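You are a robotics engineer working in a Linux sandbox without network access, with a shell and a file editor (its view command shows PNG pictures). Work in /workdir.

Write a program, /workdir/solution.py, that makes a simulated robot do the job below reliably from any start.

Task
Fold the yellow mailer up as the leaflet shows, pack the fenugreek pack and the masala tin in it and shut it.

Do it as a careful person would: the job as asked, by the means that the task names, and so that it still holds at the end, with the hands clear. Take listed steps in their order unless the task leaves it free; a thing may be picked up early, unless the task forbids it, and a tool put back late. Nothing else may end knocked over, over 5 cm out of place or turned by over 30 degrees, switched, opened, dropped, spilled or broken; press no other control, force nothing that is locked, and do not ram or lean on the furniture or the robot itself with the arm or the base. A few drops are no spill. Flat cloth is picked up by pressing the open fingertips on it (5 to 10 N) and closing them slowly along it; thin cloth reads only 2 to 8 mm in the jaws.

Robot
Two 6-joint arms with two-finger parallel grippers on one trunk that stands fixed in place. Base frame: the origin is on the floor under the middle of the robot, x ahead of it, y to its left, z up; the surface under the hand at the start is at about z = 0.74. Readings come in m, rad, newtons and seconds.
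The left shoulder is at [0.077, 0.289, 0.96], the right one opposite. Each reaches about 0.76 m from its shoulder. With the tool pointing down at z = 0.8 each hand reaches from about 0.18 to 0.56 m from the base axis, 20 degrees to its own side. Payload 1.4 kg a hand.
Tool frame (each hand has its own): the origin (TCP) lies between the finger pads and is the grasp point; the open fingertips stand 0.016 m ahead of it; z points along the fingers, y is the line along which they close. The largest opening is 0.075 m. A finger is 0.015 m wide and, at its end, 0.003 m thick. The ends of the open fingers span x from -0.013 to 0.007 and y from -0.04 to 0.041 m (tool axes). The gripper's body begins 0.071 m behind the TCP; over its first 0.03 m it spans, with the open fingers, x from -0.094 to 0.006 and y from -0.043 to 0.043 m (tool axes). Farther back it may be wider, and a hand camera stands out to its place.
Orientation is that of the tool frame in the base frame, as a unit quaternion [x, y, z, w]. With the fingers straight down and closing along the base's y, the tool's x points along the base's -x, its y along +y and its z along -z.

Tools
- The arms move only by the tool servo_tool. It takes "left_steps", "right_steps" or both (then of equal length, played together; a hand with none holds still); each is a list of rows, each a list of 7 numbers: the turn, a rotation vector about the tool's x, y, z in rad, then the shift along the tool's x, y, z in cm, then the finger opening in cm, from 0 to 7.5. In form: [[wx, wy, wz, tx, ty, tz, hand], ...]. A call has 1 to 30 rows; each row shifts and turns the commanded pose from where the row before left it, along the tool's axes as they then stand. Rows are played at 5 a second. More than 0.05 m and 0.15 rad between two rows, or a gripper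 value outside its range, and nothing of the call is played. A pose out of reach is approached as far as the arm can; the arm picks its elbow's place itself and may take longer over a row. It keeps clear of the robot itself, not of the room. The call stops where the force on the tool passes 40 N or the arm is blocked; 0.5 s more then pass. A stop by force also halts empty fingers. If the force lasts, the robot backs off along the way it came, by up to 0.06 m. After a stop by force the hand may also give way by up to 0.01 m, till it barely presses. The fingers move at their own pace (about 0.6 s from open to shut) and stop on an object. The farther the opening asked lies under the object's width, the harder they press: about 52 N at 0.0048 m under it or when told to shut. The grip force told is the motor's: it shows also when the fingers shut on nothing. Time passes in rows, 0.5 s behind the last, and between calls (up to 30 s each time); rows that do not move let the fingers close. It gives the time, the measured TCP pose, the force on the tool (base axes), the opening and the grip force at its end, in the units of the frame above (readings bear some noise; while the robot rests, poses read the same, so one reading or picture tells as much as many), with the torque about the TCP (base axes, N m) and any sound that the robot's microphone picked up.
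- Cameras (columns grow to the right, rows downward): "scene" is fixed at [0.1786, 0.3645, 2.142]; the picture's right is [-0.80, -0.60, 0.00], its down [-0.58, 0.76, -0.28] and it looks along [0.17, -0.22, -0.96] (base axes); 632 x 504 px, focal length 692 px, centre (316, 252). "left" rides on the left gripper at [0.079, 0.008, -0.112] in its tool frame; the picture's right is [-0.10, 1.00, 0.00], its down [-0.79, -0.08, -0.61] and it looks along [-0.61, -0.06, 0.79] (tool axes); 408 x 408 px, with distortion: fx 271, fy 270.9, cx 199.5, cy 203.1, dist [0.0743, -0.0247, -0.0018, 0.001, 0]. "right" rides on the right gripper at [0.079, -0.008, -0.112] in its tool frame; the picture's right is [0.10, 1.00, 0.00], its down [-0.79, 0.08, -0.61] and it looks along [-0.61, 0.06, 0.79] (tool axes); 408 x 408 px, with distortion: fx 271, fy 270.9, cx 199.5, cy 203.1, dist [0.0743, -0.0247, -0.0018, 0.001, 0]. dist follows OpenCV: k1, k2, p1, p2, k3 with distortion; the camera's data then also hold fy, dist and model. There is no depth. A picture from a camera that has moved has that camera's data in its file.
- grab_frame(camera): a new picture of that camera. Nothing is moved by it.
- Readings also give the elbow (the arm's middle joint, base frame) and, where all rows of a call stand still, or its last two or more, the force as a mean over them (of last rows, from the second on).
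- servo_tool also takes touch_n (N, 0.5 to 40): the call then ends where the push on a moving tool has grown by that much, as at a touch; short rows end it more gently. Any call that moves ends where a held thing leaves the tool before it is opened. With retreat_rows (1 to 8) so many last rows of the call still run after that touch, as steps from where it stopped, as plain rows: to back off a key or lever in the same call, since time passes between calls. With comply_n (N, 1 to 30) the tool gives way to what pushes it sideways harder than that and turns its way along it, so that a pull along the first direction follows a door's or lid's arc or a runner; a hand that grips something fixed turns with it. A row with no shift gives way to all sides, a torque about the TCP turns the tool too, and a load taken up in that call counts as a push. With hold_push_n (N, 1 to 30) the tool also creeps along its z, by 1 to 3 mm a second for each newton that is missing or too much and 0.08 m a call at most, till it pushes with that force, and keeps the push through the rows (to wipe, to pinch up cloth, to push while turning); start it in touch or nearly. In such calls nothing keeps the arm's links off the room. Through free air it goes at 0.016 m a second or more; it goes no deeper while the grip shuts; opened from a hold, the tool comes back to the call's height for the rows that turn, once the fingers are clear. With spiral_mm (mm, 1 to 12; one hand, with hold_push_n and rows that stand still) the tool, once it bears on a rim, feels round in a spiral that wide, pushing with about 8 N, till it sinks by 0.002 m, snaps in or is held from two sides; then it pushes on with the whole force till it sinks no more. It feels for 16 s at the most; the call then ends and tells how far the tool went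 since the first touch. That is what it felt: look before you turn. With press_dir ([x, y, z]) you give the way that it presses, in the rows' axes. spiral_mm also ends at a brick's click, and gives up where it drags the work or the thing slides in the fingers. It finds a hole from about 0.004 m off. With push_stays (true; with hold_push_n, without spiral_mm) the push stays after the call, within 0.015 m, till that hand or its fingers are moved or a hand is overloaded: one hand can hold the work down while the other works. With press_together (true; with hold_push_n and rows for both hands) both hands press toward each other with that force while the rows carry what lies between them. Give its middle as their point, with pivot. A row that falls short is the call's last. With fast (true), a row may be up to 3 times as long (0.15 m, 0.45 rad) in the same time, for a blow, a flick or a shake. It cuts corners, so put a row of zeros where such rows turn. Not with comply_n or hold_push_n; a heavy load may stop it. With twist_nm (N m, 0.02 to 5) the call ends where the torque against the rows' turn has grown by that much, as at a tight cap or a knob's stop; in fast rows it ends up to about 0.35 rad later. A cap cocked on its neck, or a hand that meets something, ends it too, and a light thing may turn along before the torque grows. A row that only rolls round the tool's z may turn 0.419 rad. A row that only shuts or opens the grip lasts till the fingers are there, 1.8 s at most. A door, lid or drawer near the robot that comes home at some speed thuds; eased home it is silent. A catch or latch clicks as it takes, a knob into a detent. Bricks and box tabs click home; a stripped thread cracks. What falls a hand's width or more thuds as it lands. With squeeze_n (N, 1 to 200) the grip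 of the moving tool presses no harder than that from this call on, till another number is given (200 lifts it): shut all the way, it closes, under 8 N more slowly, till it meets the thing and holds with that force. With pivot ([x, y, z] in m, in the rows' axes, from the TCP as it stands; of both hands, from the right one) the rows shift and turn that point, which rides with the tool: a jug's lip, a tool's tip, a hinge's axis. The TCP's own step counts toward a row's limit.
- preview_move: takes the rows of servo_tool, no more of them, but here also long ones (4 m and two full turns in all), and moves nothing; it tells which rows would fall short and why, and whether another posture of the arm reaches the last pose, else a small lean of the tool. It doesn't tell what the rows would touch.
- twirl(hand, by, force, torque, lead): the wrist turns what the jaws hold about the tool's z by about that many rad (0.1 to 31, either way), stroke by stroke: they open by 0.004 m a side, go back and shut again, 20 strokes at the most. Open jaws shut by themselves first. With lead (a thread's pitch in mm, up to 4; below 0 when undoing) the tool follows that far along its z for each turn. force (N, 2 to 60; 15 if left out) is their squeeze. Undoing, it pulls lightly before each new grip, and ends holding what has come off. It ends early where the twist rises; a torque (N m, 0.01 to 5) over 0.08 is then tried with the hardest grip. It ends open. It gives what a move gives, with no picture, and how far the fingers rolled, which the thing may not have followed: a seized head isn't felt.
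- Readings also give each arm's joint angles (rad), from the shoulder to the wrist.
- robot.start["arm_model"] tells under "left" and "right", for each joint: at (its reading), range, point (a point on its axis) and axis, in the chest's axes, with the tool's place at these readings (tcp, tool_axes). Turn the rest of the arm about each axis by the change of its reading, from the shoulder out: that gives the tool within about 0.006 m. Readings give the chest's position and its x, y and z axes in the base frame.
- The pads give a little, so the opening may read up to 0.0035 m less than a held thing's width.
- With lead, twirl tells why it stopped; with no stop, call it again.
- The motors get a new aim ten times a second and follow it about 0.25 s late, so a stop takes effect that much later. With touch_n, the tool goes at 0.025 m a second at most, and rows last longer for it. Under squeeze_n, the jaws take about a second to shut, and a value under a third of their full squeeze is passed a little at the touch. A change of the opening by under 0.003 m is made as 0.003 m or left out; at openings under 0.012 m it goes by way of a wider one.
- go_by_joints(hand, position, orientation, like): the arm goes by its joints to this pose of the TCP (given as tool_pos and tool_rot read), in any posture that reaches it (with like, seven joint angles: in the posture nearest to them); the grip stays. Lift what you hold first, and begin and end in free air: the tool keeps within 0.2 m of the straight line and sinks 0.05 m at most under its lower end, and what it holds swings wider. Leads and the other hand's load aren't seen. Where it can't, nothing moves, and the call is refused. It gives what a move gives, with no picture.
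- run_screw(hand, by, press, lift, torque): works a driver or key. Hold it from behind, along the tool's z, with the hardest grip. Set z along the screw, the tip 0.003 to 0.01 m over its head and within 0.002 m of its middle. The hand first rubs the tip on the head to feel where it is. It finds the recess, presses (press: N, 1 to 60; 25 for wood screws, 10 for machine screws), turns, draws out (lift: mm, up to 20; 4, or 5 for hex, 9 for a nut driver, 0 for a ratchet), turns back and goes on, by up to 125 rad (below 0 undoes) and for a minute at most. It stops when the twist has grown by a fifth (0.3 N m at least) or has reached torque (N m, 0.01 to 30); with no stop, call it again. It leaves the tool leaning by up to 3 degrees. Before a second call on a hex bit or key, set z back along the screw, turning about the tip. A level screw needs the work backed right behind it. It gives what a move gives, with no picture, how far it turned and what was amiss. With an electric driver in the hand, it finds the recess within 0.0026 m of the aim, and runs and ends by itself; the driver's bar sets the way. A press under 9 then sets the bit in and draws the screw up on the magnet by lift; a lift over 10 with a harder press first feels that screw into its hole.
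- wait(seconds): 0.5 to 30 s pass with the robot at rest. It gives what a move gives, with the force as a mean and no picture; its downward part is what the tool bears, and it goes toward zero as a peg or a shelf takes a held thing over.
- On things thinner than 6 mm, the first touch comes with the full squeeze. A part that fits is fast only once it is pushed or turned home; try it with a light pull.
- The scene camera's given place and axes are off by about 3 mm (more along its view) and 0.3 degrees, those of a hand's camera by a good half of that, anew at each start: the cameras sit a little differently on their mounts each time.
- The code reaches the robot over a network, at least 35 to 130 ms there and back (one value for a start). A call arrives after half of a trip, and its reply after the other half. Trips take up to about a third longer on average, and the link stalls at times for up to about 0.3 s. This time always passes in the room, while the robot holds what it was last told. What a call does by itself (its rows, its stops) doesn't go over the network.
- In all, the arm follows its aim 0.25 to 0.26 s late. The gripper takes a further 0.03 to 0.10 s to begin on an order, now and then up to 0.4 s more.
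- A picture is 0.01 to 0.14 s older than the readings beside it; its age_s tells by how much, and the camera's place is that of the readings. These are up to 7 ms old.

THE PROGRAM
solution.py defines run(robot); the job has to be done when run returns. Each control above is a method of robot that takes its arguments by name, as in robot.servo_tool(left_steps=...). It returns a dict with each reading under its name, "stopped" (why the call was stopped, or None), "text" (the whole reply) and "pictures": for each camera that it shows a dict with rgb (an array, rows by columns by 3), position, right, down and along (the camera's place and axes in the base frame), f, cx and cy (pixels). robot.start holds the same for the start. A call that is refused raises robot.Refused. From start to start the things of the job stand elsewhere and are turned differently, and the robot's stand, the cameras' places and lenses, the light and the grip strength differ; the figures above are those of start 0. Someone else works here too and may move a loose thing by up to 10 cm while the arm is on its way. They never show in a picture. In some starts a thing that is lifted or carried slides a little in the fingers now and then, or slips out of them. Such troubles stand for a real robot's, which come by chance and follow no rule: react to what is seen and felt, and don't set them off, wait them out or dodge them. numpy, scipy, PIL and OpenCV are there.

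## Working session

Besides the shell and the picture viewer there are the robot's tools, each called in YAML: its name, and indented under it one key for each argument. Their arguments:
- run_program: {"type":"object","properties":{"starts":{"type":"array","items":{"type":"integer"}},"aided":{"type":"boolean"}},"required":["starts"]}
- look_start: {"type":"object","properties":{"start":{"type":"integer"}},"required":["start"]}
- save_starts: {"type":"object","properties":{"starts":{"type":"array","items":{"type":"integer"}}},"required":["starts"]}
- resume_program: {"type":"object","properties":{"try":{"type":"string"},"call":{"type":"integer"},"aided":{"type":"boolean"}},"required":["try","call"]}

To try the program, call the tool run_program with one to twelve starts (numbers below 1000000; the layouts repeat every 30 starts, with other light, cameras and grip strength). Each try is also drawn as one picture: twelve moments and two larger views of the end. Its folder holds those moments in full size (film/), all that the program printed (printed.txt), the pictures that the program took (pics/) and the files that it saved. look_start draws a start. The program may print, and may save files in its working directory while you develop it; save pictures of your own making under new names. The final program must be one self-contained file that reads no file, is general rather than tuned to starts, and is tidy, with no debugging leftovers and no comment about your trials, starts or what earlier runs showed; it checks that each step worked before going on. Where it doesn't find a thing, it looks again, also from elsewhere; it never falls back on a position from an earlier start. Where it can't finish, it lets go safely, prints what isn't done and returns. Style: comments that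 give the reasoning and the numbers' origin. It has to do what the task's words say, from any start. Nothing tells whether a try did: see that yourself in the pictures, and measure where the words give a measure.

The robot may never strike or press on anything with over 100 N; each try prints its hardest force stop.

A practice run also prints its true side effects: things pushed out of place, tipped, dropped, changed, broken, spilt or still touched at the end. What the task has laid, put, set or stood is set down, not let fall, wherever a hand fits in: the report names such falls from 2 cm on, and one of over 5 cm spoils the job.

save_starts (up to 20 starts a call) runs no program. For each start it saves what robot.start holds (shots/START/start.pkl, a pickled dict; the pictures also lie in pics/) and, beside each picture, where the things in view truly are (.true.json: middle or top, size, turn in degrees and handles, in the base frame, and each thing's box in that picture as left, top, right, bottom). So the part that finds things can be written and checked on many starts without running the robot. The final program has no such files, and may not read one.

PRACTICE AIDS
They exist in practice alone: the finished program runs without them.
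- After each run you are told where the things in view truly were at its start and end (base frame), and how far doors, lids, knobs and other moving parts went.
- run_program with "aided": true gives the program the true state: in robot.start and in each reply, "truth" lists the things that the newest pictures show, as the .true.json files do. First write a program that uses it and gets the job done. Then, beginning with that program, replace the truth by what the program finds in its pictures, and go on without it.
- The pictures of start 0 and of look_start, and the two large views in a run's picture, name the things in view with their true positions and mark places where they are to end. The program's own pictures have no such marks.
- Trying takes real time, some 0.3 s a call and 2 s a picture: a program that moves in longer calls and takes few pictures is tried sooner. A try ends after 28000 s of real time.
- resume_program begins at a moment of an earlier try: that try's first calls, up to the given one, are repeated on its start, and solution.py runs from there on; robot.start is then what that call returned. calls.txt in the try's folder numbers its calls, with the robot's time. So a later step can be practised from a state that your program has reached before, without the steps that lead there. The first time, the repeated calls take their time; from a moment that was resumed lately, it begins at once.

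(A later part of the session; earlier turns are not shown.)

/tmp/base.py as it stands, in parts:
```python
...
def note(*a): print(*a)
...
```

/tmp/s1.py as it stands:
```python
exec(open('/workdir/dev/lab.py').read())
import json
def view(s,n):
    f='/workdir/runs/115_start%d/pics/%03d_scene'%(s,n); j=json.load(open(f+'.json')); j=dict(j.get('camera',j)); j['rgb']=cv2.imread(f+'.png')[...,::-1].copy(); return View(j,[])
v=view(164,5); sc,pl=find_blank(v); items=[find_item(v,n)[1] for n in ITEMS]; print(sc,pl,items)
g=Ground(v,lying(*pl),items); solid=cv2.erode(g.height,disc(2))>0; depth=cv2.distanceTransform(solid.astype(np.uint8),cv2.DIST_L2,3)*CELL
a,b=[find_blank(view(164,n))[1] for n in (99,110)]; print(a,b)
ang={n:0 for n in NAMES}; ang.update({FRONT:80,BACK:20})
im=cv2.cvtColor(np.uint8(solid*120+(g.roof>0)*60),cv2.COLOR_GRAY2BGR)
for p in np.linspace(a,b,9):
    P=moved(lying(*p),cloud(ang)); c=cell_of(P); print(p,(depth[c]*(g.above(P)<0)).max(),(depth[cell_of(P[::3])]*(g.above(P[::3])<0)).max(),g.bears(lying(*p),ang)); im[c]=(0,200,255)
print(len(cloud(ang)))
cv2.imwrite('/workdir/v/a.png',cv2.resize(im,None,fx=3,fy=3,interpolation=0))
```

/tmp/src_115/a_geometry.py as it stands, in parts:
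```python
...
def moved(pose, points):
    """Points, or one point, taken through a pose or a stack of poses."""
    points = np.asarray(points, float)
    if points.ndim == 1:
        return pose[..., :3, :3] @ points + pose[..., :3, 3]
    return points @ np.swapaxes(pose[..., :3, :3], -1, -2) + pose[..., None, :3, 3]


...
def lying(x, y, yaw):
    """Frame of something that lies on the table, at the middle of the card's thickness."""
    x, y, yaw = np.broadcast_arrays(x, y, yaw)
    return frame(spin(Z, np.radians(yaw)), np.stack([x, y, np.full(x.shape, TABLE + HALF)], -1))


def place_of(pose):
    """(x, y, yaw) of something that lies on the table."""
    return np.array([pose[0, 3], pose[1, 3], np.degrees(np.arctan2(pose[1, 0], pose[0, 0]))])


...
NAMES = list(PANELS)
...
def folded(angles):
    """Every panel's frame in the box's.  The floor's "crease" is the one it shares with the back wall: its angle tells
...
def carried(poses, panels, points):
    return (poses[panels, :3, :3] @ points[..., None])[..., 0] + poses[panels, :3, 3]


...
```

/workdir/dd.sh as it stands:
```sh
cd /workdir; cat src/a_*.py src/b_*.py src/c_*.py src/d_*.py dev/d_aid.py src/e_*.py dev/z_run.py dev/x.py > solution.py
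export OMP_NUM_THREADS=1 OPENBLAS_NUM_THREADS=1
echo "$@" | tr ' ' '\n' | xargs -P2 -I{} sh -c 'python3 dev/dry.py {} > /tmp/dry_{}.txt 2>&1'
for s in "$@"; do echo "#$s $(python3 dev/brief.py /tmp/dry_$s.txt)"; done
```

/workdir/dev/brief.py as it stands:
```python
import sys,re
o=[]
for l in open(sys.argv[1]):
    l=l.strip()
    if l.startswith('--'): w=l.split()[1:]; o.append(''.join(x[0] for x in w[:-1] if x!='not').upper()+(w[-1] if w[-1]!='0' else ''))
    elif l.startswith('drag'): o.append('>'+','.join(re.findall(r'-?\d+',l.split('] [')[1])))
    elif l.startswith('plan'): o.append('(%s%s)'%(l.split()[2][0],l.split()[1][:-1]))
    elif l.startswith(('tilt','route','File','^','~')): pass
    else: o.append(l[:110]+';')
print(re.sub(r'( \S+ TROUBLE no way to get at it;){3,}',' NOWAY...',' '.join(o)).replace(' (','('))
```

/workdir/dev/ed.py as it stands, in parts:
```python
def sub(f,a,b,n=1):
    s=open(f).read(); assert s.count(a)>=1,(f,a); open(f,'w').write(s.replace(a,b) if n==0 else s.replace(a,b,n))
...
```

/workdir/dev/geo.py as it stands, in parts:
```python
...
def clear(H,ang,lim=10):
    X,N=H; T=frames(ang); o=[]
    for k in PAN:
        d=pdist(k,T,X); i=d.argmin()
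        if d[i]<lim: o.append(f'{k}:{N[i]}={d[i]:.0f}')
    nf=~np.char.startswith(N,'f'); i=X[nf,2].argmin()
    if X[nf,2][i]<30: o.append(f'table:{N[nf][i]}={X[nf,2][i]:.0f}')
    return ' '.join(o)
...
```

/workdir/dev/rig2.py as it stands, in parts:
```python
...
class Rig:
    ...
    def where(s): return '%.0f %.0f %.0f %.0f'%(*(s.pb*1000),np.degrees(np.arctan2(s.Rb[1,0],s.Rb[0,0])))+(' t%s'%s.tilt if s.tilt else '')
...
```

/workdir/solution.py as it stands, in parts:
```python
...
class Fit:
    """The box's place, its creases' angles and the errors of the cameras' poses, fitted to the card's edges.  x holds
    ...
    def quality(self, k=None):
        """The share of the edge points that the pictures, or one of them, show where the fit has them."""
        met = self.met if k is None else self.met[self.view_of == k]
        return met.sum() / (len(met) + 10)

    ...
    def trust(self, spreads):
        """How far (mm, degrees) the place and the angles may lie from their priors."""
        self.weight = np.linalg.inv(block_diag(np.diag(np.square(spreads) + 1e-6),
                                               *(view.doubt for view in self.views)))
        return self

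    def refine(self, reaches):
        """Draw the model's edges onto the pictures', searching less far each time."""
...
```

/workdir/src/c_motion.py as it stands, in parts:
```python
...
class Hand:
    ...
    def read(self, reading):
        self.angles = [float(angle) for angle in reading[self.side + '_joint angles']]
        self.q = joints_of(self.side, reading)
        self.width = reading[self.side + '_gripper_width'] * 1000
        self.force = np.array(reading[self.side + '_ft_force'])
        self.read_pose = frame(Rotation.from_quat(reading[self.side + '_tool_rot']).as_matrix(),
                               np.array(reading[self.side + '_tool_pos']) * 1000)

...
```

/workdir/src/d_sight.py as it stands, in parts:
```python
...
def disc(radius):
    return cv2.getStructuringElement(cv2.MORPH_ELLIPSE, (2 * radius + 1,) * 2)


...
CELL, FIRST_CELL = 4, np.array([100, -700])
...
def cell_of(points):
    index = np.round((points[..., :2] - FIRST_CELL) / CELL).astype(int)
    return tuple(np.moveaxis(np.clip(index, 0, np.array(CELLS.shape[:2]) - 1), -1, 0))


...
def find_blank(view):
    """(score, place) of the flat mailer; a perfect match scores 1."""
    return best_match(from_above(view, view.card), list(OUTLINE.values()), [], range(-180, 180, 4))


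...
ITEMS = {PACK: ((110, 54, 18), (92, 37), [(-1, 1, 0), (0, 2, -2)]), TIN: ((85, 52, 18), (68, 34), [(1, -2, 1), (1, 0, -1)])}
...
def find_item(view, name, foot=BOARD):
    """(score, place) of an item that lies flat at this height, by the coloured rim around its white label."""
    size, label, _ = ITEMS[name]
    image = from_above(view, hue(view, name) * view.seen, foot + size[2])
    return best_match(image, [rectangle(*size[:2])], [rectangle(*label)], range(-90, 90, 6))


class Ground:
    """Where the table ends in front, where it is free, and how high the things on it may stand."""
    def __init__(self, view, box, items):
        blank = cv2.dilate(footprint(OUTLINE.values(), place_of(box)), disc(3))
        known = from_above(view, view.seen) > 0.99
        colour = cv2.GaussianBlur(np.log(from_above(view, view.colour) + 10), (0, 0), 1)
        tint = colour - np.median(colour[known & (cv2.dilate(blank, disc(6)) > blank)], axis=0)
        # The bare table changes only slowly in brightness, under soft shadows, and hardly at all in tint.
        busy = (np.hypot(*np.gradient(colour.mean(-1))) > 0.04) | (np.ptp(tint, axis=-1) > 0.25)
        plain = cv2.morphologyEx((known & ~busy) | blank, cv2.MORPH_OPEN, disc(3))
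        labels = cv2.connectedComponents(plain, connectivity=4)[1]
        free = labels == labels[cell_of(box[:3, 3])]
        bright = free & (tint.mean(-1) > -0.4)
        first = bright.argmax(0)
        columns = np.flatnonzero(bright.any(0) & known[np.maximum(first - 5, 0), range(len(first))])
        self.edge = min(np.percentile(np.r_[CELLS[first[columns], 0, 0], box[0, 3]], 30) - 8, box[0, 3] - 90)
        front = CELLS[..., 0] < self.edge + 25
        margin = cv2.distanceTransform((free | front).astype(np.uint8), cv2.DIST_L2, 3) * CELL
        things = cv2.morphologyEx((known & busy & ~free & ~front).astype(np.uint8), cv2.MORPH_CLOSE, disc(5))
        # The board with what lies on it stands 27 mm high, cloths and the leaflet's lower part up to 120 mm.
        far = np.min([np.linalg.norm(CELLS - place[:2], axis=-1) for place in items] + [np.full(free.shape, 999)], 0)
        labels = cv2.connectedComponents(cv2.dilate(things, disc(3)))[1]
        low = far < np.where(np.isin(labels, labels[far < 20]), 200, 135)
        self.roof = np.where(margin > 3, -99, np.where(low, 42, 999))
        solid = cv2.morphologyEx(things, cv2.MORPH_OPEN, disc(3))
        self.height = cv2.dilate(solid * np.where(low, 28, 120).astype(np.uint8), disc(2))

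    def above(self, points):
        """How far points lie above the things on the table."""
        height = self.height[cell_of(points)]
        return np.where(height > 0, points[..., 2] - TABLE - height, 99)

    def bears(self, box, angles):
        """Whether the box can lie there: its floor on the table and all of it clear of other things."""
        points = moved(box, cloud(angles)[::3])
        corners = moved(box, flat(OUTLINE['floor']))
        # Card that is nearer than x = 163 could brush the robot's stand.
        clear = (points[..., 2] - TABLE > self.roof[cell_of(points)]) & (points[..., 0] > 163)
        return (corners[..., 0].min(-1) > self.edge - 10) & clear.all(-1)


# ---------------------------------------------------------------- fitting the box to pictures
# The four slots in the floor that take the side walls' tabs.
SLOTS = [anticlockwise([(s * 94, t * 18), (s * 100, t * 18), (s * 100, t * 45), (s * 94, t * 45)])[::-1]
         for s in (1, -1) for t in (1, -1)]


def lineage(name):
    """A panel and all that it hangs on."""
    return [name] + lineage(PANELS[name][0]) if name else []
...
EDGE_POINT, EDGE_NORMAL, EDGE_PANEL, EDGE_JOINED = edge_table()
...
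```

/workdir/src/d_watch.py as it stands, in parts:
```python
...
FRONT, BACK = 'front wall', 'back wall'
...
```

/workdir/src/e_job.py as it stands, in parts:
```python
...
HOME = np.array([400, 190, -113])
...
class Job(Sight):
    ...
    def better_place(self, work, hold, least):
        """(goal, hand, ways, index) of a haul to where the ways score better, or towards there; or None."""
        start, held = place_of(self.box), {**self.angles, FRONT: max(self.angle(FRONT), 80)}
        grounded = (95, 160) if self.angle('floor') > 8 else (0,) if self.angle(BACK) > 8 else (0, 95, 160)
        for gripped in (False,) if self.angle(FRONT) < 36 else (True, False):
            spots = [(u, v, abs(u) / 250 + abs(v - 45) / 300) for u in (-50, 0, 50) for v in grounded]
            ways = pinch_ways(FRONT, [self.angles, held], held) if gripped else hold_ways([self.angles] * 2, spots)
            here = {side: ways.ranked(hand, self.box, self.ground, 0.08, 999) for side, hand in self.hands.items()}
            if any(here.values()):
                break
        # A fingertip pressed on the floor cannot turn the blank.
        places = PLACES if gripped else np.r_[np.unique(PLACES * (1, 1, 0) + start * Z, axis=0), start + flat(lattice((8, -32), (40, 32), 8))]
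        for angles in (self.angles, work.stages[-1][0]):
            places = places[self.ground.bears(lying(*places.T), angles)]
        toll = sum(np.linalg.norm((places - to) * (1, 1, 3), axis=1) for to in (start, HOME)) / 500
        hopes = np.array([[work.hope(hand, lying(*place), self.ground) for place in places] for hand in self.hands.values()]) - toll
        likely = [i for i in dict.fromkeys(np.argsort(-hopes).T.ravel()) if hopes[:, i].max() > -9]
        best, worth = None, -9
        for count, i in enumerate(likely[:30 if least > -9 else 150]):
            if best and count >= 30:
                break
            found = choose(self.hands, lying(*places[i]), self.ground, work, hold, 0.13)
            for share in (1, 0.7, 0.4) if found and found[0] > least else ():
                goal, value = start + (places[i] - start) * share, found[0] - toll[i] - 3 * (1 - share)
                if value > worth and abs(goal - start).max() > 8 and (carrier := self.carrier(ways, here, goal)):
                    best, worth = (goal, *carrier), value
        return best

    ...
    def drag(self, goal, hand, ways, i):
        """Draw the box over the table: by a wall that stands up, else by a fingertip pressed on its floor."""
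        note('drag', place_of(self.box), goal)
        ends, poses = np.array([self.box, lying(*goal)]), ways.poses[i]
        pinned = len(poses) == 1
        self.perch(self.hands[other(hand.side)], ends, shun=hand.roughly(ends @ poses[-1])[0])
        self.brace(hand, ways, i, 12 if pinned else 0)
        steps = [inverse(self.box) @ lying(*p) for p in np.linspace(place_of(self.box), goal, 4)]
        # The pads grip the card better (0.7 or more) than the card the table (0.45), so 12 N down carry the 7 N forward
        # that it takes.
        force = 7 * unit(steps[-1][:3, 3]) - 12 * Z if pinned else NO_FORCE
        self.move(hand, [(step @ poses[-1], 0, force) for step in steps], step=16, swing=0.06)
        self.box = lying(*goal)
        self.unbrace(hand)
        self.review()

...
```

View /workdir/v/a.png

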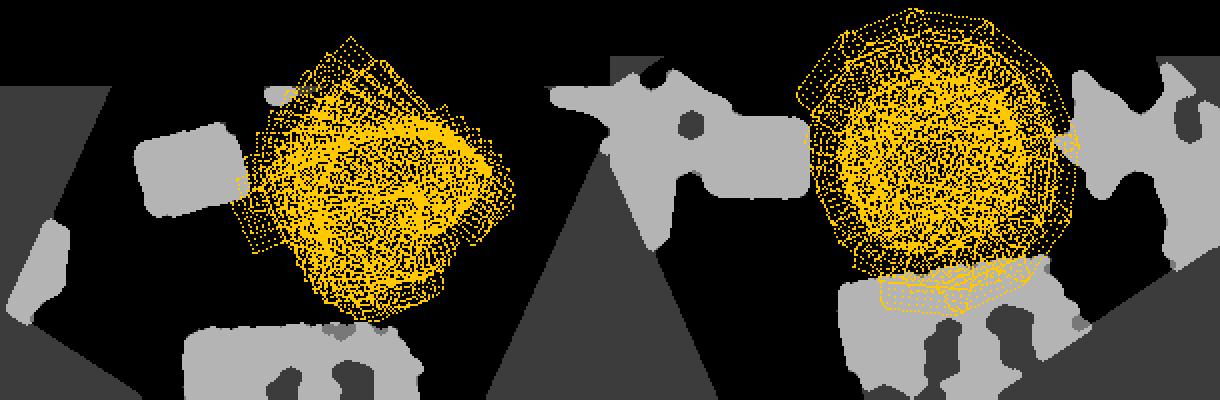

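```bash
cd /workdir; cat dev/ed.py; python3 - <<'E'
exec(open('dev/ed.py').read())
sub(D,"""        self.height = cv2.dilate(solid * np.where(low, 28, 120).astype(np.uint8), disc(2))
""","""        self.height = cv2.dilate(solid * np.where(low, 28, 120).astype(np.uint8), disc(2))
        self.depth = cv2.distanceTransform(np.uint8(self.height > 0), cv2.DIST_L2, 3) * CELL
""")
sub(D,"""        return (corners[..., 0].min(-1) > self.edge - 10) & clear.all(-1)
""","""        return (corners[..., 0].min(-1) > self.edge - 10) & clear.all(-1)

    def sweeps(self, start, goals, angles):
        \"\"\"For each goal, how much deeper than at either end the card gets into other things on its way there.
        A turn swings the flat side walls far out, and their ends would carry the board along.\"\"\"
        rims, depths = carried(folded(angles), EDGE_PANEL, EDGE_POINT)[::3], []
        for places in np.linspace(start, goals, 16):
            points = moved(lying(*places.T), rims)
            depths.append((self.depth[cell_of(points)] * (self.above(points) < 0)).max(-1))
        return np.max(depths, 0) - np.maximum(depths[0], depths[-1])
""")
sub(E,"""        toll = sum(np.linalg.norm((places - to) * (1, 1, 3), axis=1) for to in (start, HOME)) / 500
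""","""        # Things are mapped 8 mm too large. A haul that gets closer to them than half of this is the last resort.
        foul = np.maximum(self.ground.sweeps(start, places, self.angles) - 4, 0)
        if least > -9:
            places, foul = places[foul == 0], foul[foul == 0]
        toll = sum(np.linalg.norm((places - to) * (1, 1, 3), axis=1) for to in (start, HOME)) / 500 + foul / 4
""")
sub(E,"""        note('drag', place_of(self.box), goal)
""","""        note('drag', place_of(self.box), goal)
        note('sweep %.0f' % self.ground.sweeps(place_of(self.box), goal[None], self.angles)[0])
""")
E
cat > /tmp/s3.py <<'E'
exec(open('/tmp/s1.py').read().split("v=view(164,5)")[0])
v=view(164,5); sc,pl=find_blank(v); items=[find_item(v,n)[1] for n in ITEMS]; g=Ground(v,lying(*pl),items)
a={k:0 for k in NAMES}; a.update({FRONT:80,BACK:22}); s=np.array([381.6,401.7,-136.1])
print(g.sweeps(s,np.array([[460,280,-65.],[460,320,-65],[440,280,-95]]),a), g.sweeps(s,np.zeros((0,3)),a), len(EDGE_POINT))
P=np.array([(x, y, yaw) for x in (*range(270, 320, 10), *range(320, 490, 20)) for y in range(-80, 410, 40) for yaw in range(-135, -50, 10)], float)
t=time.time(); g.sweeps(s,P,a); print(time.time()-t)
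E
python3 /tmp/s3.py; cp /tmp/dry_13.txt /tmp/old_13.txt; python3 dev/brief.py /tmp/old_13.txt; time sh dd.sh 13 14; python3 build.py
```

```text
def sub(f,a,b,n=1):
    s=open(f).read(); assert s.count(a)>=1,(f,a); open(f,'w').write(s.replace(a,b) if n==0 else s.replace(a,b,n))
def between(f,a,b,new):
    s=open(f).read(); i=s.index(a); j=s.index(b,i) if b else len(s); open(f,'w').write(s[:i]+new+s[j:])
A,B,C,D,E,F,XX='src/a_geometry.py','src/b_ways.py','src/c_motion.py','src/d_sight.py','src/e_job.py','dev/d_aid.py','dev/x.py'
W='src/d_watch.py'
[21.3 14.8  0. ] [] 1304
0.7226331233978271
Step: lift the back wall; Step: lift the front wall; Step: lift the front wall, once more; Step: lift the front wall, once more; Step: stand the front wall up; Step: lift the lid; Step: stand the back wall up; Step: fold the left front ear in; Step: fold the left back ear in; Step: fold the right front ear in; Step: fold the right back ear in; Step: raise the right wall; Step: raise the left wall; Step: lock the right wall; Step: lock the left wall; Step: pack the fenugreek pack; Step: pack the masala tin; Step: fold the right wing; Step: fold the left wing; Step: bend the flap; Step: shut the lid; LTBW(l1.9)(l1.9) engaged -0.5 53.8; levered 42 53.8; LTFW L85(r0.8) LTFW1 T4156(l1.9) LTFW2 R136 >324,232,-92(l1.6) STFWU R140 >364,216,-92(r1.5) LTL L136 >380,200,-135(r0.7) STBWU(r0.9) FTLFEI >360,160,-125(l1.6) FTLBEI >320,160,-105(l0.2) FTRFEI >400,240,-85(r1.6) FTRBEI(r-0.3) RTRW >400,320,-95(r1.9) RTLW >400,200,-85(l1.8) LTRW(r0.0) nudge('flap',(68, 252)) [68 134 179 h-60 l63,-10]; LTLW(l0.8) nudge('left wing',(-134, 195)) [-134 53 134 h0 l-0,-10]; PTFP >360,120,-115(r1.2) holds 54.0; PTMT(r1.7) holds 54.0; FTRW >400,160,-135(r0.8) FTLW >380,160,-95(l1.2) BTF(r0.9) STL >360,160,-85(l1.1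) DONE; dry ok 1199 s sim, 200 s cpu;
#13 Step: lift the back wall; Step: lift the front wall; Step: lift the front wall, once more; Step: lift the front wall, once more; Step: stand the front wall up; Step: lift the lid; Step: stand the back wall up; Step: fold the left front ear in; Step: fold the left back ear in; Step: fold the right front ear in; Step: fold the right back ear in; Step: raise the right wall; Step: raise the left wall; Step: lock the right wall; Step: lock the left wall; Step: pack the fenugreek pack; Step: pack the masala tin; Step: fold the right wing; Step: fold the left wing; Step: bend the flap; Step: shut the lid; LTBW(l1.9)(l1.9) engaged -0.5 53.8; levered 42 53.8; LTFW L85(r0.8) LTFW1 T4156(l1.9) LTFW2 R136 >324,232,-92 sweep 0;(l1.6) STFWU R140 >364,216,-92 sweep 0;(r1.5) LTL L136 >380,240,-135 sweep 0;(r0.7) STBWU(r0.9) FTLFEI >380,200,-115 sweep 0;(l1.4) FTLBEI >320,160,-105 sweep 0;(l0.2) FTRFEI >460,280,-125 sweep 4;(r1.1) FTRBEI >400,240,-85 sweep 0;(r-0.3) RTRW >400,320,-95 sweep 0;(r1.9) RTLW >400,200,-85 sweep 0;(l1.8) LTRW(r0.0) nudge('flap',(68, 252)) [68 134 179 h-60 l63,-10]; LTLW(l0.8) nudge('left wing',(-134, 195)) [-134 53 134 h0 l-0,-10]; PTFP >360,120,-115 sweep 0;(r1.2) holds 54.0; PTMT(r1.7) holds 54.0; FTRW >400,160,-135 sweep 0;(r0.8) FTLW >380,160,-95 sweep 0;(l1.2) BTF(r0.9) STL >360,160,-85 sweep 0;(l1.1) DONE; dry ok 1210 s sim, 190 s cpu;
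#14 Step: lift the back wall; Step: lift the front wall; Step: lift the front wall, once more; Step: stand the front wall up; Step: lift the lid; Step: stand the back wall up; Step: fold the left front ear in; Step: fold the left back ear in; Step: fold the right front ear in; Step: fold the right back ear in; Step: raise the right wall; Step: raise the left wall; Step: lock the right wall; Step: lock the left wall; Step: pack the fenugreek pack; Step: pack the masala tin; Step: fold the right wing; Step: fold the left wing; Step: bend the flap; Step: shut the lid; LTBW(l1.9)(l1.8) engaged -0.5 53.8; levered 62 53.8; LTFW T2155(l1.9) LTFW1 R124(l1.5) STFWU R140 >400,280,-115 sweep 0;(r1.8) LTL L136 >400,320,-125 sweep 0;(r0.3) STBWU(r0.6) FTLFEI >360,240,-115 sweep 0;(l1.3) FTLBEI >340,240,-105 sweep 0;(l-0.2) FTRFEI >460,320,-125 sweep 2;(r1.1) FTRBEI >380,320,-95 sweep 0;(r-0.7) RTRW >480,320,-115 sweep 0;(r1.9) RTLW >400,200,-85 sweep 0;(l1.8) LTRW(r0.0) nudge('flap',(68, 252)) [68 134 179 h-60 l63,-10]; LTLW(l0.8) nudge('left wing',(-134, 195)) [-134 53 134 h0 l-0,-10]; PTFP >340,200,-105 sweep 0;(r1.1) holds 54.0; PTMT(r1.5) holds 54.0; FTRW >400,160,-135 sweep 0;(r0.8) FTLW >400,200,-85 sweep 2;(l1.3) BTF(r1.1) STL >400,200,-55 sweep 0;(l1.5) DONE; dry ok 1205 s sim, 143 s cpu;
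2516 lines 139259 bytes; long: []
real	3m10.879s
user	5m25.058s
sys	0m2.205s
```

```bash
cd /workdir; cat > /tmp/s4.py <<'E'
exec(open('/tmp/s1.py').read().split("v=view(164,5)")[0])
v=view(163,5); sc,pl=find_blank(v); items=[find_item(v,n)[1] for n in ITEMS]; g=Ground(v,lying(*pl),items)
a={k:0 for k in NAMES}; a.update({FRONT:82,BACK:84,'left front ear':80,'left back ear':80})
for p in ((320,160,-105),(300,160,-105),(320,200,-105),(340,160,-105)):
    f=Fit([view(163,312)],np.array(p,float),a)
    try: f.trust([20,20,5]+[.01]+[4]*(len(NAMES)-1)).refine((20,14,10,6,4,3,2)); print(f.x[:3],f.quality(),g.sweeps(f.x[:3],np.array([[441,231,-95.6]]),a))
    except Trouble as e: print(e)
E
python3 /tmp/s4.py; diff /tmp/clean_115.py solution.py; cp solution.py /tmp/clean_116.py; rm -rf /tmp/src_116; cp -r src /tmp/src_116
```

```text
[ 324.2  163.1 -105.1] 0.91973907 [34.4]
[ 324.   162.7 -105.1] 0.7069467 [34.4]
[ 324.2  162.9 -105.1] 0.64485747 [34.4]
[ 324.2  163.1 -105.1] 0.919592 [34.4]
1308a1309
>         self.depth = cv2.distanceTransform(np.uint8(self.height > 0), cv2.DIST_L2, 3) * CELL
1322a1324,1332
>     def sweeps(self, start, goals, angles):
>         """For each goal, how much deeper than at either end the card gets into other things on its way there.  A turn
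>         swings the flat side walls far out, and their ends would carry the board along."""
>         rims, depths = carried(folded(angles), EDGE_PANEL, EDGE_POINT)[::3], []
>         for places in np.linspace(start, goals, 16):
>             points = moved(lying(*places.T), rims)
>             depths.append((self.depth[cell_of(points)] * (self.above(points) < 0)).max(-1))
>         return np.max(depths, 0) - np.maximum(depths[0], depths[-1])
> 
1866c1876,1880
<         toll = sum(np.linalg.norm((places - to) * (1, 1, 3), axis=1) for to in (start, HOME)) / 500
---
>         # Things are mapped 8 mm too large.  A haul that gets closer to them than half of this is the last resort.
>         foul = np.maximum(self.ground.sweeps(start, places, self.angles) - 4, 0)
>         if least > -9:
>             places, foul = places[foul == 0], foul[foul == 0]
>         toll = sum(np.linalg.norm((places - to) * (1, 1, 3), axis=1) for to in (start, HOME)) / 500 + foul / 4
```

run_program:
  starts: [174,175,176,177,178,179,182,188,193,194,197,201]

```text
start 174: the program ran to its end; ended at 1529 s after 754 calls; force stops 0; side effects: none; picture: runs/116_start174/film.png
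truly, at the start (base frame, m): yellow mailer middle [0.396, 0.148, 0.741], turned -95.0 degrees; fenugreek pack middle [0.413, -0.22, 0.758], turned 5.0 degrees; yellow mailer inside top [0.4, 0.148, 0.743], turned -95.0 degrees; masala tin middle [0.422, -0.314, 0.758], turned 5.0 degrees; yellow mailer front wall middle [0.304, 0.157, 0.741], turned to 0.0 degrees (shut 90.0, open 0.0); yellow mailer right front ear middle [0.294, 0.03, 0.741], turned to -0.0 degrees (shut 90.0, open 0.0); yellow mailer right outer wall middle [0.385, 0.014, 0.741], turned to 0.0 degrees (shut 90.0, open 0.0); yellow mailer right wall top middle [0.381, -0.021, 0.741], turned to 0.0 degrees (shut 90.0, open 0.0); yellow mailer right inner wall middle [0.378, -0.055, 0.741], turned to 0.0 degrees (shut 90.0, open 0.0); yellow mailer back wall middle [0.489, 0.14, 0.741], turned to -0.0 degrees (shut 90.0, open 0.0); yellow mailer right back ear middle [0.477, 0.013, 0.741], turned to 0.0 degrees (shut 90.0, open 0.0); yellow mailer left front ear middle [0.316, 0.283, 0.741], turned to -0.0 degrees (shut 90.0, open 0.0); yellow mailer left outer wall middle [0.408, 0.283, 0.741], turned to 0.0 degrees (shut 90.0, open 0.0); yellow mailer left wall top middle [0.411, 0.318, 0.741], turned to 0.0 degrees (shut 90.0, open 0.0); yellow mailer left back ear middle [0.499, 0.267, 0.741], turned to 0.0 degrees (shut 90.0, open 0.0); yellow mailer lid middle [0.58, 0.132, 0.741], turned to -0.0 degrees (shut 90.0, open 0.0)
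truly, at the end (base frame, m): yellow mailer left front ear middle [0.499, 0.172, 0.772], turned to 89.5 degrees (shut 90.0, open 0.0); yellow mailer right wall top middle [0.381, 0.006, 0.805], turned to 88.9 degrees (shut 90.0, open 0.0); yellow mailer left wall top middle [0.523, 0.148, 0.805], turned to 87.5 degrees (shut 90.0, open 0.0); yellow mailer left lid wing middle [0.518, 0.142, 0.779], turned to 89.1 degrees (shut 90.0, open 0.0); yellow mailer front wall middle [0.409, 0.121, 0.773], turned to 89.2 degrees (shut 90.0, open 0.0); yellow mailer left outer wall middle [0.526, 0.15, 0.773], turned to 89.6 degrees (shut 90.0, open 0.0); yellow mailer left inner wall middle [0.521, 0.145, 0.774], turned to 91.9 degrees (shut 90.0, open 0.0); yellow mailer tuck flap middle [0.411, 0.119, 0.772], turned to 88.6 degrees (shut 90.0, open 0.0); yellow mailer right lid wing middle [0.387, 0.012, 0.779], turned to 89.1 degrees (shut 90.0, open 0.0); yellow mailer right outer wall middle [0.379, 0.004, 0.773], turned to 89.6 degrees (shut 90.0, open 0.0); yellow mailer right inner wall middle [0.384, 0.009, 0.774], turned to 90.4 degrees (shut 90.0, open 0.0); yellow mailer lid middle [0.453, 0.077, 0.802], turned to 91.0 degrees (shut 90.0, open 0.0); bamboo board middle [0.43, -0.268, 0.744], turned 5.0 degrees; yellow mailer back wall middle [0.495, 0.034, 0.773], turned to 91.2 degrees (shut 90.0, open 0.0)
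truly, parts that move: yellow mailer front wall turns from 90 (shut) to 0 (open) degrees: 0 at the start, 0 to 138.9 on the way, 89.2 at the end; yellow mailer right front ear turns from 90 (shut) to 0 (open) degrees: -0 at the start, -6.2 to 143.1 on the way, 89.5 at the end; yellow mailer right outer wall turns from 90 (shut) to 0 (open) degrees: 0 at the start, 0 to 90.4 on the way, 89.6 at the end; yellow mailer right wall top turns from 90 (shut) to 0 (open) degrees: 0 at the start, 0 to 98.4 on the way, 88.9 at the end; yellow mailer right inner wall turns from 90 (shut) to 0 (open) degrees: 0 at the start, 0 to 108.7 on the way, 90.4 at the end; yellow mailer back wall turns from 90 (shut) to 0 (open) degrees: -0 at the start, -0 to 145.1 on the way, 91.2 at the end; yellow mailer right back ear turns from 90 (shut) to 0 (open) degrees: 0 at the start, -20.4 to 149.1 on the way, 89.5 at the end; yellow mailer left front ear turns from 90 (shut) to 0 (open) degrees: -0 at the start, -6.2 to 145.4 on the way, 89.5 at the end
Step: lift the back wall
Step: lift the front wall
Step: stand the front wall up
Step: lift the lid
Step: stand the back wall up
Step: fold the left front ear in
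Step: fold the left back ear in
Step: fold the right front ear in
Step: fold the right back ear in
Step: fold the right back ear in, once more
Step: raise the right wall
Step: raise the left wall
Step: lock the right wall
Step: lock the left wall
Step: pack the fenugreek pack
Broken off: the fenugreek pack is not in the jaws
Step: pack the fenugreek pack, once more
Step: pack the masala tin
Step: fold the right wing
Step: fold the left wing
Step: bend the flap
Step: shut the lid
The mailer is folded, packed and shut.

start 175: the program ran to its end; ended at 1547 s after 761 calls; force stops 0; side effects: none; picture: runs/116_start175/film.png
truly, at the start (base frame, m): yellow mailer middle [0.353, 0.094, 0.741], turned -93.0 degrees; fenugreek pack middle [0.315, -0.278, 0.758], turned 42.0 degrees; yellow mailer inside top [0.357, 0.094, 0.743], turned -93.0 degrees; masala tin middle [0.378, -0.348, 0.758], turned 42.0 degrees; bamboo board middle [0.347, -0.313, 0.744], turned 42.0 degrees; yellow mailer front wall middle [0.261, 0.099, 0.741], turned to 0.0 degrees (shut 90.0, open 0.0); yellow mailer right inner wall middle [0.342, -0.11, 0.741], turned to 0.0 degrees (shut 90.0, open 0.0); yellow mailer right front ear middle [0.255, -0.028, 0.741], turned to -0.0 degrees (shut 90.0, open 0.0); yellow mailer right wall top middle [0.344, -0.075, 0.741], turned to 0.0 degrees (shut 90.0, open 0.0); yellow mailer right outer wall middle [0.346, -0.041, 0.741], turned to 0.0 degrees (shut 90.0, open 0.0); yellow mailer left front ear middle [0.269, 0.227, 0.741], turned to -0.0 degrees (shut 90.0, open 0.0); yellow mailer left outer wall middle [0.361, 0.229, 0.741], turned to 0.0 degrees (shut 90.0, open 0.0); yellow mailer back wall middle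 [0.446, 0.089, 0.741], turned to -0.0 degrees (shut 90.0, open 0.0); yellow mailer right back ear middle [0.438, -0.038, 0.741], turned to 0.0 degrees (shut 90.0, open 0.0); yellow mailer left wall top middle [0.363, 0.264, 0.741], turned to 0.0 degrees (shut 90.0, open 0.0); yellow mailer left back ear middle [0.452, 0.216, 0.741], turned to 0.0 degrees (shut 90.0, open 0.0)
truly, at the end (base frame, m): yellow mailer middle [0.434, 0.103, 0.741], turned -135.0 degrees; yellow mailer front wall middle [0.39, 0.147, 0.773], turned to 89.3 degrees (shut 90.0, open 0.0); yellow mailer tuck flap middle [0.392, 0.145, 0.772], turned to 88.5 degrees (shut 90.0, open 0.0); yellow mailer right wall top middle [0.363, 0.033, 0.805], turned to 85.0 degrees (shut 90.0, open 0.0); yellow mailer left wall top middle [0.505, 0.174, 0.804], turned to 92.7 degrees (shut 90.0, open 0.0); yellow mailer left lid wing middle [0.499, 0.168, 0.779], turned to 89.0 degrees (shut 90.0, open 0.0); yellow mailer left inner wall middle [0.502, 0.172, 0.773], turned to 86.6 degrees (shut 90.0, open 0.0); yellow mailer left outer wall middle [0.507, 0.177, 0.773], turned to 89.6 degrees (shut 90.0, open 0.0); yellow mailer lid middle [0.434, 0.103, 0.802], turned to 91.1 degrees (shut 90.0, open 0.0); yellow mailer back wall middle [0.477, 0.06, 0.773], turned to 91.1 degrees (shut 90.0, open 0.0); yellow mailer right lid wing middle [0.37, 0.039, 0.779], turned to 92.7 degrees (shut 90.0, open 0.0); yellow mailer right inner wall middle [0.366, 0.035, 0.774], turned to 94.4 degrees (shut 90.0, open 0.0); yellow mailer right outer wall middle [0.361, 0.03, 0.773], turned to 89.6 degrees (shut 90.0, open 0.0); bamboo board middle [0.347, -0.313, 0.744], turned 42.0 degrees; mailer leaflet middle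 [0.796, 0.108, 0.873], turned -103.0 degrees
truly, parts that move: yellow mailer front wall turns from 90 (shut) to 0 (open) degrees: 0 at the start, 0 to 139.4 on the way, 89.3 at the end; yellow mailer right inner wall turns from 90 (shut) to 0 (open) degrees: 0 at the start, 0 to 110.9 on the way, 94.4 at the end; yellow mailer right front ear turns from 90 (shut) to 0 (open) degrees: -0 at the start, -6.7 to 143.9 on the way, 89.5 at the end; yellow mailer right wall top turns from 90 (shut) to 0 (open) degrees: 0 at the start, 0 to 98.3 on the way, 85 at the end; yellow mailer right outer wall turns from 90 (shut) to 0 (open) degrees: 0 at the start, 0 to 90.4 on the way, 89.6 at the end; yellow mailer left front ear turns from 90 (shut) to 0 (open) degrees: -0 at the start, -6.7 to 142.5 on the way, 89.5 at the end; yellow mailer left outer wall turns from 90 (shut) to 0 (open) degrees: 0 at the start, -2.1 to 90.4 on the way, 89.6 at the end; yellow mailer back wall turns from 90 (shut) to 0 (open) degrees: -0 at the start, -0 to 145.7 on the way, 91.1 at the end
Step: lift the back wall
Step: lift the front wall
Step: stand the front wall up
Step: lift the lid
Step: stand the back wall up
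Step: fold the left front ear in
Step: fold the left back ear in
Step: fold the right front ear in
Step: fold the right back ear in
Step: raise the right wall
Step: raise the left wall
Step: lock the right wall
Step: lock the left wall
Step: pack the fenugreek pack
Step: pack the masala tin
Step: fold the right wing
Step: fold the left wing
Step: fold the left wing, once more
Step: bend the flap
Step: shut the lid
The mailer is folded, packed and shut.

start 176: the program ran to its end; ended at 1472 s after 771 calls; force stops 0; side effects: none; picture: runs/116_start176/film.png
truly, at the start (base frame, m): yellow mailer middle [0.337, 0.192, 0.741], turned -93.0 degrees; fenugreek pack middle [0.465, -0.285, 0.758], turned 165.0 degrees; yellow mailer inside top [0.341, 0.191, 0.743], turned -93.0 degrees; masala tin middle [0.49, -0.194, 0.758], turned 165.0 degrees; yellow t-shirt middle [0.533, -0.491, 0.772], its own corners (two of the hem, then the upper outer ends) [[0.454, -0.495, 0.741], [0.526, -0.487, 0.741], [0.582, -0.589, 0.741], [0.478, -0.414, 0.741]], the middle of its top edge [0.617, -0.514, 0.745], 21% lying open; yellow mailer front wall middle [0.245, 0.197, 0.741], turned to 0.0 degrees (shut 90.0, open 0.0); yellow mailer right front ear middle [0.238, 0.07, 0.741], turned to -0.0 degrees (shut 90.0, open 0.0); yellow mailer right outer wall middle [0.329, 0.057, 0.741], turned to 0.0 degrees (shut 90.0, open 0.0); yellow mailer back wall middle [0.43, 0.186, 0.741], turned to -0.0 degrees (shut 90.0, open 0.0); yellow mailer right wall top middle [0.327, 0.022, 0.741], turned to 0.0 degrees (shut 90.0, open 0.0); yellow mailer left front ear middle [0.254, 0.324, 0.741], turned to -0.0 degrees (shut 90.0, open 0.0); yellow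 mailer left outer wall middle [0.346, 0.326, 0.741], turned to 0.0 degrees (shut 90.0, open 0.0); yellow mailer right back ear middle [0.421, 0.059, 0.741], turned to 0.0 degrees (shut 90.0, open 0.0); yellow mailer right inner wall middle [0.325, -0.012, 0.741], turned to 0.0 degrees (shut 90.0, open 0.0); yellow mailer left wall top middle [0.348, 0.361, 0.741], turned to 0.0 degrees (shut 90.0, open 0.0); yellow mailer left back ear middle [0.437, 0.313, 0.741], turned to 0.0 degrees (shut 90.0, open 0.0)
truly, at the end (base frame, m): yellow mailer middle [0.42, 0.312, 0.741], turned -136.0 degrees; yellow mailer front wall middle [0.376, 0.356, 0.773], turned to 89.2 degrees (shut 90.0, open 0.0); yellow mailer tuck flap middle [0.378, 0.354, 0.772], turned to 88.6 degrees (shut 90.0, open 0.0); yellow mailer lid middle [0.42, 0.311, 0.802], turned to 91.0 degrees (shut 90.0, open 0.0); yellow mailer right wall top middle [0.348, 0.241, 0.805], turned to 90.3 degrees (shut 90.0, open 0.0); yellow mailer left wall top middle [0.491, 0.382, 0.805], turned to 85.6 degrees (shut 90.0, open 0.0); yellow mailer right lid wing middle [0.354, 0.247, 0.779], turned to 90.8 degrees (shut 90.0, open 0.0); yellow mailer right inner wall middle [0.351, 0.244, 0.773], turned to 89.1 degrees (shut 90.0, open 0.0); yellow mailer right outer wall middle [0.346, 0.239, 0.773], turned to 89.6 degrees (shut 90.0, open 0.0); yellow mailer left inner wall middle [0.489, 0.379, 0.774], turned to 93.7 degrees (shut 90.0, open 0.0); yellow mailer left outer wall middle [0.494, 0.384, 0.773], turned to 89.6 degrees (shut 90.0, open 0.0); yellow mailer back wall middle [0.462, 0.268, 0.773], turned to 91.2 degrees (shut 90.0, open 0.0); mailer leaflet middle [0.744, 0.102, 0.873], turned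 -99.0 degrees; bamboo board middle [0.477, -0.24, 0.744], turned 165.0 degrees; blue napkin middle [0.542, 0.718, 0.765], its own corners [[0.5, 0.726, 0.741], [0.538, 0.828, 0.741], [0.492, 0.737, 0.789], [0.607, 0.594, 0.743]], 21% lying open
truly, parts that move: yellow mailer front wall turns from 90 (shut) to 0 (open) degrees: 0 at the start, 0 to 139 on the way, 89.2 at the end; yellow mailer right front ear turns from 90 (shut) to 0 (open) degrees: -0 at the start, -6.5 to 145.2 on the way, 89.5 at the end; yellow mailer right outer wall turns from 90 (shut) to 0 (open) degrees: 0 at the start, 0 to 90.4 on the way, 89.6 at the end; yellow mailer back wall turns from 90 (shut) to 0 (open) degrees: -0 at the start, -0 to 144.8 on the way, 91.2 at the end; yellow mailer right wall top turns from 90 (shut) to 0 (open) degrees: 0 at the start, 0 to 97.9 on the way, 90.3 at the end; yellow mailer left front ear turns from 90 (shut) to 0 (open) degrees: -0 at the start, -6.5 to 144.3 on the way, 89.5 at the end; yellow mailer left outer wall turns from 90 (shut) to 0 (open) degrees: 0 at the start, -1.4 to 90.4 on the way, 89.6 at the end; yellow mailer right back ear turns from 90 (shut) to 0 (open) degrees: 0 at the start, -19.7 to 141.6 on the way, 89.5 at the end
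Step: lift the back wall
Step: lift the front wall
Step: lift the front wall, once more
Step: lift the front wall, once more
Step: lift the front wall, once more
Step: lift the lid
Step: stand the back wall up
Step: fold the left front ear in
Step: fold the left back ear in
Step: fold the right front ear in
Step: fold the right back ear in
Step: raise the right wall
Step: raise the left wall
Step: lock the right wall
Step: lock the left wall
Step: pack the fenugreek pack
Step: pack the masala tin
Step: fold the right wing
Step: fold the left wing
Step: fold the left wing, once more
Step: bend the flap
Step: shut the lid
The mailer is folded, packed and shut.

start 177: the program ran to its end; ended at 1414 s after 732 calls; force stops 0; side effects: none; picture: runs/116_start177/film.png
truly, at the start (base frame, m): yellow mailer middle [0.373, 0.172, 0.741], turned -74.0 degrees; fenugreek pack middle [0.38, -0.267, 0.758], turned -132.0 degrees; yellow mailer inside top [0.377, 0.174, 0.743], turned -74.0 degrees; masala tin middle [0.31, -0.205, 0.758], turned -132.0 degrees; yellow mailer front wall middle [0.284, 0.146, 0.741], turned to 0.0 degrees (shut 90.0, open 0.0); yellow mailer right front ear middle [0.321, 0.024, 0.741], turned to -0.0 degrees (shut 90.0, open 0.0); yellow mailer right outer wall middle [0.411, 0.043, 0.741], turned to 0.0 degrees (shut 90.0, open 0.0); yellow mailer right wall top middle [0.421, 0.009, 0.741], turned to 0.0 degrees (shut 90.0, open 0.0); yellow mailer left front ear middle [0.25, 0.269, 0.741], turned to -0.0 degrees (shut 90.0, open 0.0); yellow mailer back wall middle [0.463, 0.199, 0.741], turned to -0.0 degrees (shut 90.0, open 0.0); yellow mailer left outer wall middle [0.336, 0.302, 0.741], turned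 to 0.0 degrees (shut 90.0, open 0.0); yellow mailer right inner wall middle [0.431, -0.024, 0.741], turned to 0.0 degrees (shut 90.0, open 0.0); yellow mailer right back ear middle [0.497, 0.076, 0.741], turned to 0.0 degrees (shut 90.0, open 0.0); yellow mailer left wall top middle [0.326, 0.336, 0.741], turned to 0.0 degrees (shut 90.0, open 0.0); yellow mailer left back ear middle [0.426, 0.32, 0.741], turned to 0.0 degrees (shut 90.0, open 0.0); yellow t-shirt middle [0.583, -0.491, 0.772], its own corners (two of the hem, then the upper outer ends) [[0.504, -0.495, 0.741], [0.576, -0.487, 0.741], [0.632, -0.589, 0.741], [0.528, -0.414, 0.741]], the middle of its top edge [0.667, -0.514, 0.745], 21% lying open
truly, at the end (base frame, m): yellow mailer middle [0.425, 0.32, 0.741], turned -136.0 degrees; yellow mailer front wall middle [0.381, 0.364, 0.773], turned to 89.2 degrees (shut 90.0, open 0.0); yellow mailer tuck flap middle [0.384, 0.362, 0.772], turned to 88.6 degrees (shut 90.0, open 0.0); yellow mailer lid middle [0.425, 0.32, 0.802], turned to 91.0 degrees (shut 90.0, open 0.0); yellow mailer right wall top middle [0.353, 0.25, 0.805], turned to 81.8 degrees (shut 90.0, open 0.0); yellow mailer left wall top middle [0.496, 0.39, 0.805], turned to 84.0 degrees (shut 90.0, open 0.0); yellow mailer right lid wing middle [0.359, 0.256, 0.779], turned to 90.0 degrees (shut 90.0, open 0.0); yellow mailer right inner wall middle [0.356, 0.253, 0.774], turned to 97.5 degrees (shut 90.0, open 0.0); yellow mailer right outer wall middle [0.351, 0.248, 0.773], turned to 89.6 degrees (shut 90.0, open 0.0); yellow mailer left lid wing middle [0.491, 0.384, 0.779], turned to 90.3 degrees (shut 90.0, open 0.0); yellow mailer left inner wall middle [0.494, 0.387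, 0.774], turned to 95.3 degrees (shut 90.0, open 0.0); yellow mailer left outer wall middle [0.499, 0.392, 0.773], turned to 89.6 degrees (shut 90.0, open 0.0); yellow mailer back wall middle [0.467, 0.276, 0.773], turned to 91.2 degrees (shut 90.0, open 0.0); bamboo board middle [0.345, -0.236, 0.744], turned -132.0 degrees; mailer leaflet middle [0.79, 0.126, 0.873], turned -103.0 degrees
truly, parts that move: yellow mailer front wall turns from 90 (shut) to 0 (open) degrees: 0 at the start, 0 to 139.5 on the way, 89.2 at the end; yellow mailer right front ear turns from 90 (shut) to 0 (open) degrees: -0 at the start, -6.8 to 146.9 on the way, 89.6 at the end; yellow mailer right outer wall turns from 90 (shut) to 0 (open) degrees: 0 at the start, 0 to 90.4 on the way, 89.6 at the end; yellow mailer right wall top turns from 90 (shut) to 0 (open) degrees: 0 at the start, 0 to 98 on the way, 81.8 at the end; yellow mailer left front ear turns from 90 (shut) to 0 (open) degrees: -0 at the start, -6.8 to 140.4 on the way, 89.5 at the end; yellow mailer back wall turns from 90 (shut) to 0 (open) degrees: -0 at the start, -0 to 144 on the way, 91.2 at the end; yellow mailer left outer wall turns from 90 (shut) to 0 (open) degrees: 0 at the start, 0 to 90.4 on the way, 89.6 at the end; yellow mailer right inner wall turns from 90 (shut) to 0 (open) degrees: 0 at the start, 0 to 109.3 on the way, 97.5 at the end
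Step: lift the back wall
Step: lift the front wall
Step: stand the front wall up
Step: lift the lid
Step: stand the back wall up
Step: fold the left front ear in
Step: fold the left back ear in
Step: fold the right front ear in
Step: fold the right back ear in
Step: raise the right wall
Step: raise the left wall
Step: lock the right wall
Step: lock the left wall
Step: pack the fenugreek pack
Step: pack the masala tin
Step: fold the right wing
Step: fold the left wing
Step: bend the flap
Step: shut the lid
The mailer is folded, packed and shut.

start 178: the program ran to its end; ended at 1552 s after 763 calls; force stops 0; side effects: none; picture: runs/116_start178/film.png
truly, at the start (base frame, m): yellow mailer middle [0.442, 0.191, 0.741], turned -71.0 degrees; fenugreek pack middle [0.507, -0.163, 0.758], turned 62.0 degrees; yellow mailer inside top [0.446, 0.192, 0.743], turned -71.0 degrees; masala tin middle [0.59, -0.207, 0.758], turned 62.0 degrees; yellow mailer front wall middle [0.354, 0.161, 0.741], turned to 0.0 degrees (shut 90.0, open 0.0); yellow mailer left front ear middle [0.314, 0.282, 0.741], turned to -0.0 degrees (shut 90.0, open 0.0); yellow mailer left outer wall middle [0.399, 0.319, 0.741], turned to 0.0 degrees (shut 90.0, open 0.0); yellow mailer left wall top middle [0.388, 0.352, 0.741], turned to 0.0 degrees (shut 90.0, open 0.0); yellow mailer left inner wall middle [0.377, 0.384, 0.741], turned to 0.0 degrees (shut 90.0, open 0.0); yellow mailer right front ear middle [0.396, 0.041, 0.741], turned to -0.0 degrees (shut 90.0, open 0.0); yellow mailer back wall middle [0.53, 0.22, 0.741], turned to -0.0 degrees (shut 90.0, open 0.0); yellow mailer left back ear middle [0.488, 0.341, 0.741], turned to 0.0 degrees (shut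 90.0, open 0.0); yellow mailer right outer wall middle [0.485, 0.063, 0.741], turned to 0.0 degrees (shut 90.0, open 0.0); yellow mailer right wall top middle [0.496, 0.03, 0.741], turned to 0.0 degrees (shut 90.0, open 0.0); yellow mailer right back ear middle [0.57, 0.099, 0.741], turned to 0.0 degrees (shut 90.0, open 0.0); yellow mailer right inner wall middle [0.507, -0.003, 0.741], turned to 0.0 degrees (shut 90.0, open 0.0)
truly, at the end (base frame, m): yellow mailer front wall middle [0.362, 0.367, 0.773], turned to 89.2 degrees (shut 90.0, open 0.0); yellow mailer tuck flap middle [0.364, 0.364, 0.772], turned to 88.6 degrees (shut 90.0, open 0.0); yellow mailer lid middle [0.406, 0.323, 0.802], turned to 91.0 degrees (shut 90.0, open 0.0); yellow mailer right wall top middle [0.335, 0.252, 0.805], turned to 83.5 degrees (shut 90.0, open 0.0); yellow mailer left wall top middle [0.476, 0.394, 0.804], turned to 94.7 degrees (shut 90.0, open 0.0); yellow mailer right lid wing middle [0.341, 0.257, 0.779], turned to 89.1 degrees (shut 90.0, open 0.0); yellow mailer left lid wing middle [0.47, 0.388, 0.779], turned to 91.1 degrees (shut 90.0, open 0.0); yellow mailer right inner wall middle [0.338, 0.254, 0.774], turned to 95.8 degrees (shut 90.0, open 0.0); yellow mailer left inner wall middle [0.473, 0.392, 0.773], turned to 84.7 degrees (shut 90.0, open 0.0); yellow mailer right outer wall middle [0.333, 0.249, 0.773], turned to 89.6 degrees (shut 90.0, open 0.0); yellow mailer left outer wall middle [0.478, 0.397, 0.773], turned to 89.6 degrees (shut 90.0, open 0.0); yellow mailer back wall middle [0.449, 0.28, 0.773], turned to 91.2 degrees (shut 90.0, open 0.0); bamboo board middle [0.548, -0.185, 0.744], turned 62.0 degrees; mailer leaflet middle [0.851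, 0.168, 0.873], turned -107.0 degrees
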